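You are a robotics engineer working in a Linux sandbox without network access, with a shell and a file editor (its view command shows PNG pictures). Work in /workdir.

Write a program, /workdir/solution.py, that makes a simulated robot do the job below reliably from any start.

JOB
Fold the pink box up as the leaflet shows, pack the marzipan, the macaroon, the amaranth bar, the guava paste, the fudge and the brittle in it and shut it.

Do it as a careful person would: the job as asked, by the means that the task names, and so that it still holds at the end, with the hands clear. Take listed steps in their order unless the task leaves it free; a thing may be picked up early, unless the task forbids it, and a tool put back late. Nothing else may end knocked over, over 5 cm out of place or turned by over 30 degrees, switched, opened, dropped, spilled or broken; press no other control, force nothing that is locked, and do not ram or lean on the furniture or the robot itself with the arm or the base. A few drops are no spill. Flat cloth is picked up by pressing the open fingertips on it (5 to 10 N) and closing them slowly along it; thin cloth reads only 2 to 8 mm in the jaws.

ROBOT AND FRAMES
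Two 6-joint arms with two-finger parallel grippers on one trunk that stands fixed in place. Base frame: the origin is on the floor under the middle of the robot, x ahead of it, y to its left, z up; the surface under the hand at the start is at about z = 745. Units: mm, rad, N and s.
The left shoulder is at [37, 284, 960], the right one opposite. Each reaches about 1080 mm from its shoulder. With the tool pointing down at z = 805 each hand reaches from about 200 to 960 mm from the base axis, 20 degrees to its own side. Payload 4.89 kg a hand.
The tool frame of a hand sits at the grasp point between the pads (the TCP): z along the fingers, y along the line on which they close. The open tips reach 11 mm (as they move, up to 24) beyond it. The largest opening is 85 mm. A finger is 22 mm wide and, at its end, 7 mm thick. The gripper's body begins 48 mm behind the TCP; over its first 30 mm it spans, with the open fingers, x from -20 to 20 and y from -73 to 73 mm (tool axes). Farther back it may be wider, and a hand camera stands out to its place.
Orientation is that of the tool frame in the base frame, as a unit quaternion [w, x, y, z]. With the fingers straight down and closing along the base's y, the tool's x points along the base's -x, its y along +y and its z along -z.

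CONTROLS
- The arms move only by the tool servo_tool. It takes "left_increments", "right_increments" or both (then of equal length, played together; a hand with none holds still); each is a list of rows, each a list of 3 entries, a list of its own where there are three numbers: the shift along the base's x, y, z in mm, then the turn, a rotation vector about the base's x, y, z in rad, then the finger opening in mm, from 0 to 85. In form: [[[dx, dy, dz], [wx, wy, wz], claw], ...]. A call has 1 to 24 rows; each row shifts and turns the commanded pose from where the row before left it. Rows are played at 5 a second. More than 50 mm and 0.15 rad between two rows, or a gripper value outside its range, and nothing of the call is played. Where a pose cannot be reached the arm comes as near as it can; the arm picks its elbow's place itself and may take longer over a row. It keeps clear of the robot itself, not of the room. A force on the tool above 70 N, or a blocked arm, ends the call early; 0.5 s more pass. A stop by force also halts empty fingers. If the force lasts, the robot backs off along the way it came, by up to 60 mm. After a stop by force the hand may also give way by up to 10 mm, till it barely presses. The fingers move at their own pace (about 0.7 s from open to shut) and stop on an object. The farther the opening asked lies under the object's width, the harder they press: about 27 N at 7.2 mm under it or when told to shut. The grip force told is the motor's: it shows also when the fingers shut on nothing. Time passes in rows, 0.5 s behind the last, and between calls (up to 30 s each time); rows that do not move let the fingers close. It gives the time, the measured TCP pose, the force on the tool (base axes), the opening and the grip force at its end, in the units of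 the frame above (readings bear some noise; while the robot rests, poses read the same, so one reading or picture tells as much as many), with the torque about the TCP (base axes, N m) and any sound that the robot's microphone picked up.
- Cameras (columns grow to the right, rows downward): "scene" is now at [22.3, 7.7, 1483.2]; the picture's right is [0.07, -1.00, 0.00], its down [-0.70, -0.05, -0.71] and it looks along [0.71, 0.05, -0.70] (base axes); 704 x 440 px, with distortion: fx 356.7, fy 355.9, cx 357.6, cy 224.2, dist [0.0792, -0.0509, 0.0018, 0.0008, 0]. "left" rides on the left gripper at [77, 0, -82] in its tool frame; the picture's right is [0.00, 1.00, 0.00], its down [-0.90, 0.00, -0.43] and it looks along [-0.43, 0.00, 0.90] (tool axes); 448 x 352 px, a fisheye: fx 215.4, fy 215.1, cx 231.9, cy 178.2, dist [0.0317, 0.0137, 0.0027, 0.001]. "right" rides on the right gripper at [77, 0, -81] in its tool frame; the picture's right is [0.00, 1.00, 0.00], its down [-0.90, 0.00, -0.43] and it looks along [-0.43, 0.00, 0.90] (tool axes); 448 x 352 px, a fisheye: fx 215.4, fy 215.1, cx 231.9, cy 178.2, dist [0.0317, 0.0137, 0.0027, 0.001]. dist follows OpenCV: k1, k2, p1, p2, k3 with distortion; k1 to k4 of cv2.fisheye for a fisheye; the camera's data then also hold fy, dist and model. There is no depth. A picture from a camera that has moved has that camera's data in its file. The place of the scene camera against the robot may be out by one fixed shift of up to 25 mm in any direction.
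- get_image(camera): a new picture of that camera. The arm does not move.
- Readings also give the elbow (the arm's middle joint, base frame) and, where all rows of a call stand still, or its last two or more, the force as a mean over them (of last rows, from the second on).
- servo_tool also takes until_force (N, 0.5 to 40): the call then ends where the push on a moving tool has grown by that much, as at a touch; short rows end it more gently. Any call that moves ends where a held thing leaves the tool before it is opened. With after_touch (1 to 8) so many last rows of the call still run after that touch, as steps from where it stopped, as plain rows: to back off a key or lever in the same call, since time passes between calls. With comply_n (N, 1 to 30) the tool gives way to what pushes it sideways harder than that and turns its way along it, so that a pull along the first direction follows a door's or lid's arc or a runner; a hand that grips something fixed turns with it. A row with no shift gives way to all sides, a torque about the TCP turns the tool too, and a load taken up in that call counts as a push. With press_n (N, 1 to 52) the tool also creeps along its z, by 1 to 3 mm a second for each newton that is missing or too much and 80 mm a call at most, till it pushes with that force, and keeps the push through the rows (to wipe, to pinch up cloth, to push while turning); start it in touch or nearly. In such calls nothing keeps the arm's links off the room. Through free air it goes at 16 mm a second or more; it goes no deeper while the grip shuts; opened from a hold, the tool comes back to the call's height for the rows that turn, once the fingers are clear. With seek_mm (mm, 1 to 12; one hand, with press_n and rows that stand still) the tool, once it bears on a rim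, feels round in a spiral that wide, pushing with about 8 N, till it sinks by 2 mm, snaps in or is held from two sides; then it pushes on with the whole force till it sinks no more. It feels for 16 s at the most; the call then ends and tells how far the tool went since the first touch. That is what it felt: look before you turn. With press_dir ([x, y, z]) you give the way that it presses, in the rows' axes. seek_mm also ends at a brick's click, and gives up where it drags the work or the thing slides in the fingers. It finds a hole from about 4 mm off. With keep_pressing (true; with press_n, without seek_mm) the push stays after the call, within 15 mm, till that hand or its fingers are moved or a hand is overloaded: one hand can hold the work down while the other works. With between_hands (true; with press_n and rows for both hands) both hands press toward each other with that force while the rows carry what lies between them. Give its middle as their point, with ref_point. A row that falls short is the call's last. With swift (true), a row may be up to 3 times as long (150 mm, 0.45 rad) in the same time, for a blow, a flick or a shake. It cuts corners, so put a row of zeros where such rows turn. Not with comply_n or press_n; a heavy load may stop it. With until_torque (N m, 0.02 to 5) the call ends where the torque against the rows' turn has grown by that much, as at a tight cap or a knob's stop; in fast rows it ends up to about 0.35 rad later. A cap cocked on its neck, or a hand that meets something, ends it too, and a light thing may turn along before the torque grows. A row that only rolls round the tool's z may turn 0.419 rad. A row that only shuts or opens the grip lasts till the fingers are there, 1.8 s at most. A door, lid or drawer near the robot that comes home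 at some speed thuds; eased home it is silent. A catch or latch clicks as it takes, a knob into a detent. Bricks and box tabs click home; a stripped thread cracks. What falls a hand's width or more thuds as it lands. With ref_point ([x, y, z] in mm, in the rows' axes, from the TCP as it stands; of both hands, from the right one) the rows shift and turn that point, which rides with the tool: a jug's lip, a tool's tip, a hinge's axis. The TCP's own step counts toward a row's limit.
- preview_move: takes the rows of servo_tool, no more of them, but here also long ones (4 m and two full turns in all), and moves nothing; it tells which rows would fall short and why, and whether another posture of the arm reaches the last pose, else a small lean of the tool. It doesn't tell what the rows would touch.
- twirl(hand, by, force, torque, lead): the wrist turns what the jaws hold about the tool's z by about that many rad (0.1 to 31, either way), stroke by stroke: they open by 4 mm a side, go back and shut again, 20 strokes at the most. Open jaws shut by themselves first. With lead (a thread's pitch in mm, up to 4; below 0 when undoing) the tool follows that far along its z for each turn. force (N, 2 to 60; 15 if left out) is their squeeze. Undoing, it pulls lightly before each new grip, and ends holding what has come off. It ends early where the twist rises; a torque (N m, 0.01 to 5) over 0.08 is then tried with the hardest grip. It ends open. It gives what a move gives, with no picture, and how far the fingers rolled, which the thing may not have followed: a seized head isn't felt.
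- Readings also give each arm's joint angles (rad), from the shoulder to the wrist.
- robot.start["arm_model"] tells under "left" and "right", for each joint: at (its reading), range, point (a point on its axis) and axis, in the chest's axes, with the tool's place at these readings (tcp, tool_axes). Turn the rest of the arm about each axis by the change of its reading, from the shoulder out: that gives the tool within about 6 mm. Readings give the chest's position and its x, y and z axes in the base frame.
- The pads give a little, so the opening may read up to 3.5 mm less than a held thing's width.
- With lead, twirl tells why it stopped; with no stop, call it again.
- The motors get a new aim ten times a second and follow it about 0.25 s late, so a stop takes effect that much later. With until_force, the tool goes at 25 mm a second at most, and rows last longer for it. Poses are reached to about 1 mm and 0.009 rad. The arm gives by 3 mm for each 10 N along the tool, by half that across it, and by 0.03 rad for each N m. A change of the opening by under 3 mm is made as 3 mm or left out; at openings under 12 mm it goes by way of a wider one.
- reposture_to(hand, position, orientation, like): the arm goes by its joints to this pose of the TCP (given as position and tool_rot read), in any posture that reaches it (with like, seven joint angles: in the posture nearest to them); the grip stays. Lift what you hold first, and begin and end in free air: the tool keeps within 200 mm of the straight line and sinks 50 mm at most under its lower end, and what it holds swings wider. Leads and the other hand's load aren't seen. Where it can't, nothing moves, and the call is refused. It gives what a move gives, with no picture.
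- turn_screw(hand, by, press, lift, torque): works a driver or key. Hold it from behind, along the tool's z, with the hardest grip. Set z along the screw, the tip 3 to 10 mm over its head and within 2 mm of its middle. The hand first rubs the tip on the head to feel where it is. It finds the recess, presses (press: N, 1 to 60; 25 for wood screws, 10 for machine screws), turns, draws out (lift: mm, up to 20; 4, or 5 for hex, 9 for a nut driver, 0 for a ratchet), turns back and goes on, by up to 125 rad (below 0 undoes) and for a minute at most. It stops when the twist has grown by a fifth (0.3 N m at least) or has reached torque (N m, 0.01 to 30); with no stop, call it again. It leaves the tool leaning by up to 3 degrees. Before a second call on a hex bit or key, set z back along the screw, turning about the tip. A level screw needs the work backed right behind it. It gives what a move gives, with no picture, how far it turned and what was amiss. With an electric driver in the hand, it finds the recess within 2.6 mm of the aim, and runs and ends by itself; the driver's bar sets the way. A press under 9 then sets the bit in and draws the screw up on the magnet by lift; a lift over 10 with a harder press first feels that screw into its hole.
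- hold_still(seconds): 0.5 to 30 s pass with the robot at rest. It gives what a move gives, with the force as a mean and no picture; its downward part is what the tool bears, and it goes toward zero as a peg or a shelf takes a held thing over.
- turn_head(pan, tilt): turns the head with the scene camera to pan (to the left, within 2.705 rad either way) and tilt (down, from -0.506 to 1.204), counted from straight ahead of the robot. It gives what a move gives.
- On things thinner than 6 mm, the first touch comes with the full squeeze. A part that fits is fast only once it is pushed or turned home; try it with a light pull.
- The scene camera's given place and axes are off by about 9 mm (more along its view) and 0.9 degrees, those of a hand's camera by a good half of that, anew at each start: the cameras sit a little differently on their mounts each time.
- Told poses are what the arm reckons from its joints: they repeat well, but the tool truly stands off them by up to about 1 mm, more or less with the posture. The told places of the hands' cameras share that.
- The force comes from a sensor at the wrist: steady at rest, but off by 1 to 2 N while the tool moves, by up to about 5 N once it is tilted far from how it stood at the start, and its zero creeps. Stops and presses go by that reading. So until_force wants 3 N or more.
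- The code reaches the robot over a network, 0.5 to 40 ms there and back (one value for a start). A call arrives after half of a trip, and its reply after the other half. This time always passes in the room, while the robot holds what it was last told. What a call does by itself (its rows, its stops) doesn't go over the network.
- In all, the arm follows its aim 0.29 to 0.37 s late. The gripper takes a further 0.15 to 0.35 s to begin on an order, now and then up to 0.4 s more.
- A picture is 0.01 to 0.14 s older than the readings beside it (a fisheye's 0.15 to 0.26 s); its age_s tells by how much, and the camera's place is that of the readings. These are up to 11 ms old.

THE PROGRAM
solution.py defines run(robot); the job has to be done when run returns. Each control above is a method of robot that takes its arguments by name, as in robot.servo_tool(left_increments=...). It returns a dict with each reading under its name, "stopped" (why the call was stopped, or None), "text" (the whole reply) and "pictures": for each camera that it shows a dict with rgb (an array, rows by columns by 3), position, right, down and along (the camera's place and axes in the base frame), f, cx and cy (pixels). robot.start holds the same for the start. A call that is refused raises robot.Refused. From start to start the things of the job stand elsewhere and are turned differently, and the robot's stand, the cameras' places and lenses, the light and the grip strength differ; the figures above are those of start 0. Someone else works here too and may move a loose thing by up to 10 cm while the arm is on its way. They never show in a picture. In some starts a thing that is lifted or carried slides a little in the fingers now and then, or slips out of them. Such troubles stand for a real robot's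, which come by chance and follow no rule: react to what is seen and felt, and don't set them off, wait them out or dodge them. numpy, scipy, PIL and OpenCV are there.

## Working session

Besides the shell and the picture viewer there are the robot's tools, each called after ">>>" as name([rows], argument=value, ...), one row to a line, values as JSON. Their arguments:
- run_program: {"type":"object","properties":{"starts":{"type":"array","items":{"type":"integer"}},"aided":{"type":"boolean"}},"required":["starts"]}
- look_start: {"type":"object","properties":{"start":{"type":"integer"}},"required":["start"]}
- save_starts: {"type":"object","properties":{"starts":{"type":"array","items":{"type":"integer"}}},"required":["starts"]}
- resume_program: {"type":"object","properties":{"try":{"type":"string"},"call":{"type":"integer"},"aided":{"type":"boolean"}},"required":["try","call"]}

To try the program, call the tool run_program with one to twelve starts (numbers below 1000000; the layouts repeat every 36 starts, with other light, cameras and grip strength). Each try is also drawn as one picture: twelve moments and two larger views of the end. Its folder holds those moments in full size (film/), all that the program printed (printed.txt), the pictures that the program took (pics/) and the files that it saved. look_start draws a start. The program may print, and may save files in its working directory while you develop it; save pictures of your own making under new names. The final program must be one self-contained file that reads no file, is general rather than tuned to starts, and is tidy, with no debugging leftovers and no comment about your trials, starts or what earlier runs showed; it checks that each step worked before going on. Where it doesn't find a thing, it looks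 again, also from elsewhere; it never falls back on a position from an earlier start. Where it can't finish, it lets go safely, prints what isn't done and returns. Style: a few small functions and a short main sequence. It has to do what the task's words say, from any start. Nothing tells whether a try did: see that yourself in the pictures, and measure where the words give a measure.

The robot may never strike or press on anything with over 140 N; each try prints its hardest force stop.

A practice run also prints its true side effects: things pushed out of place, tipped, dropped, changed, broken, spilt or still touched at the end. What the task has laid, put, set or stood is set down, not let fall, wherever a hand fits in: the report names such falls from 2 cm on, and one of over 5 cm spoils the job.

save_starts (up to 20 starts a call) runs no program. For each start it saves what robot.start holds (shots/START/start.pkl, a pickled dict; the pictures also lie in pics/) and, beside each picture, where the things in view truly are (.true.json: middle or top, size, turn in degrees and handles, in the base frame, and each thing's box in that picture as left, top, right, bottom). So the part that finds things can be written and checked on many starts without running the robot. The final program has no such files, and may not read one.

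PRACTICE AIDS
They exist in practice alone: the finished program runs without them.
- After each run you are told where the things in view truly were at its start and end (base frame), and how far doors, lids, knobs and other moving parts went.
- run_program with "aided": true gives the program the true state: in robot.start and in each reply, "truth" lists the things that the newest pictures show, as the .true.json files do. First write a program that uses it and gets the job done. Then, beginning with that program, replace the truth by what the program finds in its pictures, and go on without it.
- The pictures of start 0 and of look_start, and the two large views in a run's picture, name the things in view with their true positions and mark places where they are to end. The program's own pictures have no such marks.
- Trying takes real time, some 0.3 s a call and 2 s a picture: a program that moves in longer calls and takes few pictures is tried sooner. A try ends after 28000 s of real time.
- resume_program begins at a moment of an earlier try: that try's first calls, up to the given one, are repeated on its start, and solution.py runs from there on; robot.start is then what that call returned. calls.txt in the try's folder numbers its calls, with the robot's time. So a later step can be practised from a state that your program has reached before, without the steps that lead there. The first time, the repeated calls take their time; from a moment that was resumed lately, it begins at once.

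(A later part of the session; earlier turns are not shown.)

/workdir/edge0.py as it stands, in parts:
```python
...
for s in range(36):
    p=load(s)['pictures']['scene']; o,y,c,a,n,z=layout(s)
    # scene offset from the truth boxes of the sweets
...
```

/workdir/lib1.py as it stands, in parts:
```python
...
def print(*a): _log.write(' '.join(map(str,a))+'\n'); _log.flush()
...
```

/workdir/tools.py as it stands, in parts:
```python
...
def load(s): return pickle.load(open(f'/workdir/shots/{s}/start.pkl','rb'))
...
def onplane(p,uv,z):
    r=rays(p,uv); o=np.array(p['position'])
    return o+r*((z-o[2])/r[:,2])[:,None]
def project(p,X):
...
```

View /workdir/view/a.png

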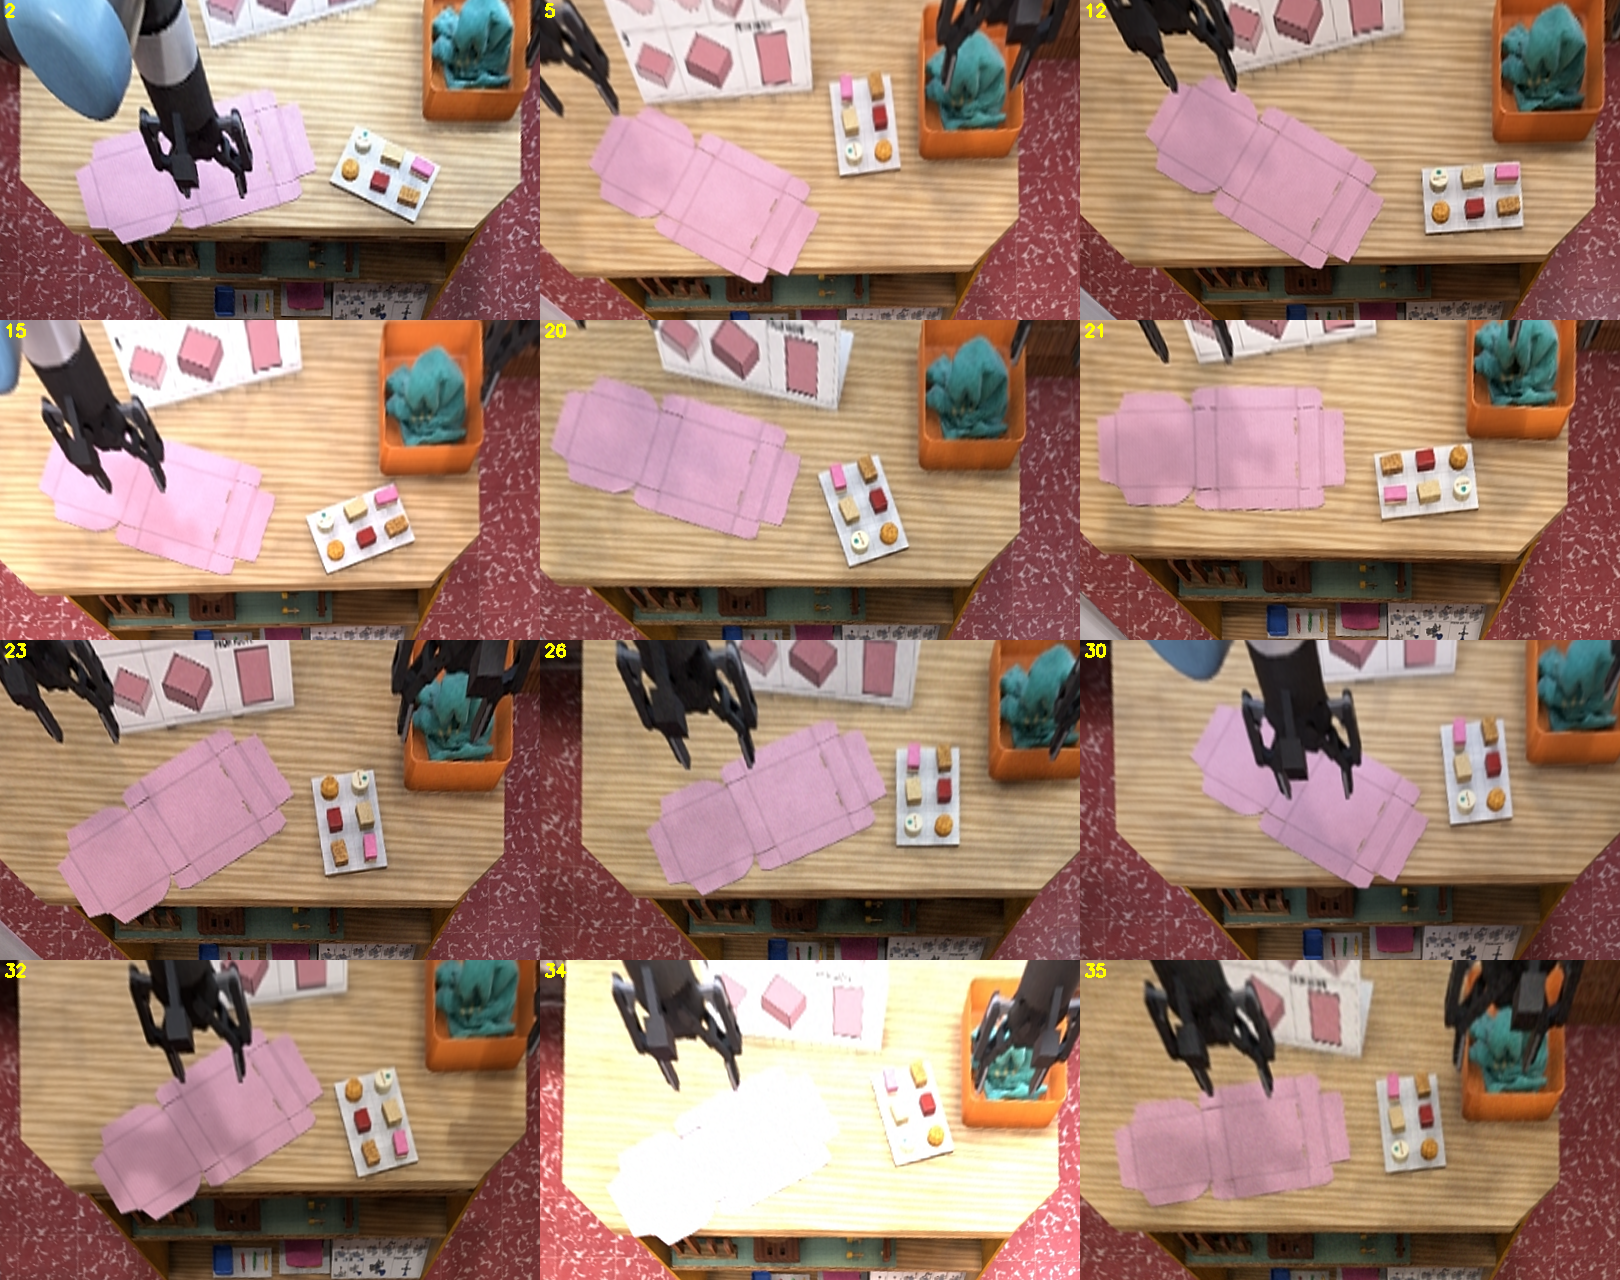

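```bash
cd /workdir; cat > e1.py <<'E'
from tools import *
import time
def plan(p,x,y,z=745):
    X=np.stack(np.broadcast_arrays(x[:,None],y[None,:],z),-1).astype(float)
    uv=project(p,X).astype(np.float32); h,w=p['rgb'].shape[:2]
    ok=(uv[...,0]>1)&(uv[...,0]<w-2)&(uv[...,1]>1)&(uv[...,1]<h-2)
    return cv2.remap(p['rgb'],uv[...,0],uv[...,1],cv2.INTER_LINEAR).astype(float),ok
def edge(p):
    x=np.arange(440,800,2.); y=np.arange(-250,450,6.)
    im,ok=plan(p,x,y); g=np.log(im[...,1]+12)
    k=3; d=np.zeros_like(g); d[k:-k]=(g[2*k:]-g[:-2*k])*(ok[2*k:]&ok[:-2*k])
    s=np.tanh(d/0.5).sum(1)/np.maximum(ok.sum(1),40)
    i=s.argmax(); return x[i],s[i]
old=[575,560,673,569,562,561,630,552,607,568,550,557,551,554,559,558,563,563,546,588,557,605,561,557,555,558,670,602,612,610,595,537,653,564,572,568]
for s in range(36):
    P=load(s)['pictures']
    print(s,old[s],[(c,int(edge(P[c])[0]),round(edge(P[c])[1],2),int(P[c]['position'][0])) for c in P])
E
python3 e1.py | sed 's/np.float64//g'
```

```text
0 575 [('scene', 558, (0.93), 22), ('right', 580, (0.93), 514), ('left', 574, (0.96), 547)]
1 560 [('scene', 576, (0.95), 23), ('right', 588, (0.78), 483), ('left', 574, (0.89), 537)]
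2 673 [('scene', 682, (0.84), 24), ('right', 676, (0.95), 601), ('left', 674, (0.83), 455)]
3 569 [('scene', 558, (0.93), 23), ('right', 588, (0.94), 595), ('left', 576, (0.92), 574)]
4 562 [('scene', 554, (0.95), 24), ('right', 584, (0.88), 607), ('left', 586, (0.77), 455)]
5 561 [('scene', 564, (0.79), 21), ('right', 576, (0.72), 516), ('left', 582, (0.6), 568)]
6 630 [('scene', 604, (0.94), 23), ('right', 636, (0.95), 639), ('left', 632, (0.93), 636)]
7 552 [('scene', 560, (0.92), 24), ('right', 582, (0.71), 426), ('left', 578, (0.89), 528)]
8 607 [('scene', 618, (0.92), 24), ('right', 628, (0.9), 612), ('left', 628, (0.79), 504)]
9 568 [('scene', 618, (0.86), 25), ('right', 626, (0.81), 424), ('left', 624, (0.94), 564)]
10 550 [('scene', 598, (0.95), 22), ('right', 578, (0.62), 436), ('left', 582, (0.7), 474)]
11 557 [('scene', 596, (0.95), 20), ('right', 572, (0.94), 532), ('left', 578, (0.91), 465)]
12 551 [('scene', 588, (0.89), 19), ('right', 584, (0.92), 579), ('left', 580, (0.79), 579)]
13 554 [('scene', 572, (0.96), 22), ('right', 590, (0.87), 633), ('left', 580, (0.88), 515)]
14 559 [('scene', 558, (0.94), 29), ('right', 574, (0.92), 597), ('left', 576, (0.82), 511)]
15 558 [('scene', 574, (0.83), 21), ('right', 586, (0.83), 550), ('left', 586, (0.71), 492)]
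16 563 [('scene', 556, (0.94), 21), ('right', 576, (0.78), 472), ('left', 584, (0.92), 507)]
17 563 [('scene', 560, (0.95), 22), ('right', 582, (0.94), 416), ('left', 572, (0.96), 497)]
18 546 [('scene', 582, (0.81), 28), ('right', 580, (0.7), 448), ('left', 574, (0.88), 509)]
19 588 [('scene', 642, (0.87), 24), ('right', 636, (0.96), 625), ('left', 628, (0.83), 433)]
20 557 [('scene', 584, (0.94), 20), ('right', 586, (0.89), 613), ('left', 574, (0.87), 567)]
21 605 [('scene', 656, (0.92), 25), ('right', 618, (0.88), 541), ('left', 622, (0.88), 595)]
22 561 [('scene', 564, (0.97), 22), ('right', 572, (0.89), 570), ('left', 578, (0.86), 596)]
23 557 [('scene', 584, (0.91), 22), ('right', 582, (0.71), 462), ('left', 578, (0.72), 590)]
24 555 [('scene', 576, (0.81), 21), ('right', 580, (0.91), 575), ('left', 582, (0.78), 488)]
25 558 [('scene', 560, (0.9), 32), ('right', 576, (0.73), 444), ('left', 578, (0.77), 440)]
26 670 [('scene', 606, (0.96), 25), ('right', 630, (0.94), 560), ('left', 632, (0.79), 503)]
27 602 [('scene', 614, (0.94), 18), ('right', 628, (0.92), 605), ('left', 626, (0.78), 532)]
28 612 [('scene', 610, (0.96), 25), ('right', 634, (0.87), 517), ('left', 634, (0.92), 637)]
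29 610 [('scene', 596, (0.9), 22), ('right', 630, (0.77), 430), ('left', 622, (0.92), 554)]
30 595 [('scene', 638, (0.81), 25), ('right', 624, (0.72), 598), ('left', 624, (0.7), 468)]
31 537 [('scene', 594, (0.71), 25), ('right', 576, (0.9), 497), ('left', 578, (0.66), 540)]
32 653 [('scene', 450, (0.76), 24), ('right', 674, (0.71), 558), ('left', 676, (0.52), 538)]
33 564 [('scene', 590, (0.96), 25), ('right', 578, (0.92), 524), ('left', 576, (0.87), 636)]
34 572 [('scene', 558, (0.92), 24), ('right', 576, (0.91), 577), ('left', 576, (0.84), 522)]
35 568 [('scene', 570, (0.95), 23), ('right', 572, (0.89), 470), ('left', 576, (0.88), 502)]
```

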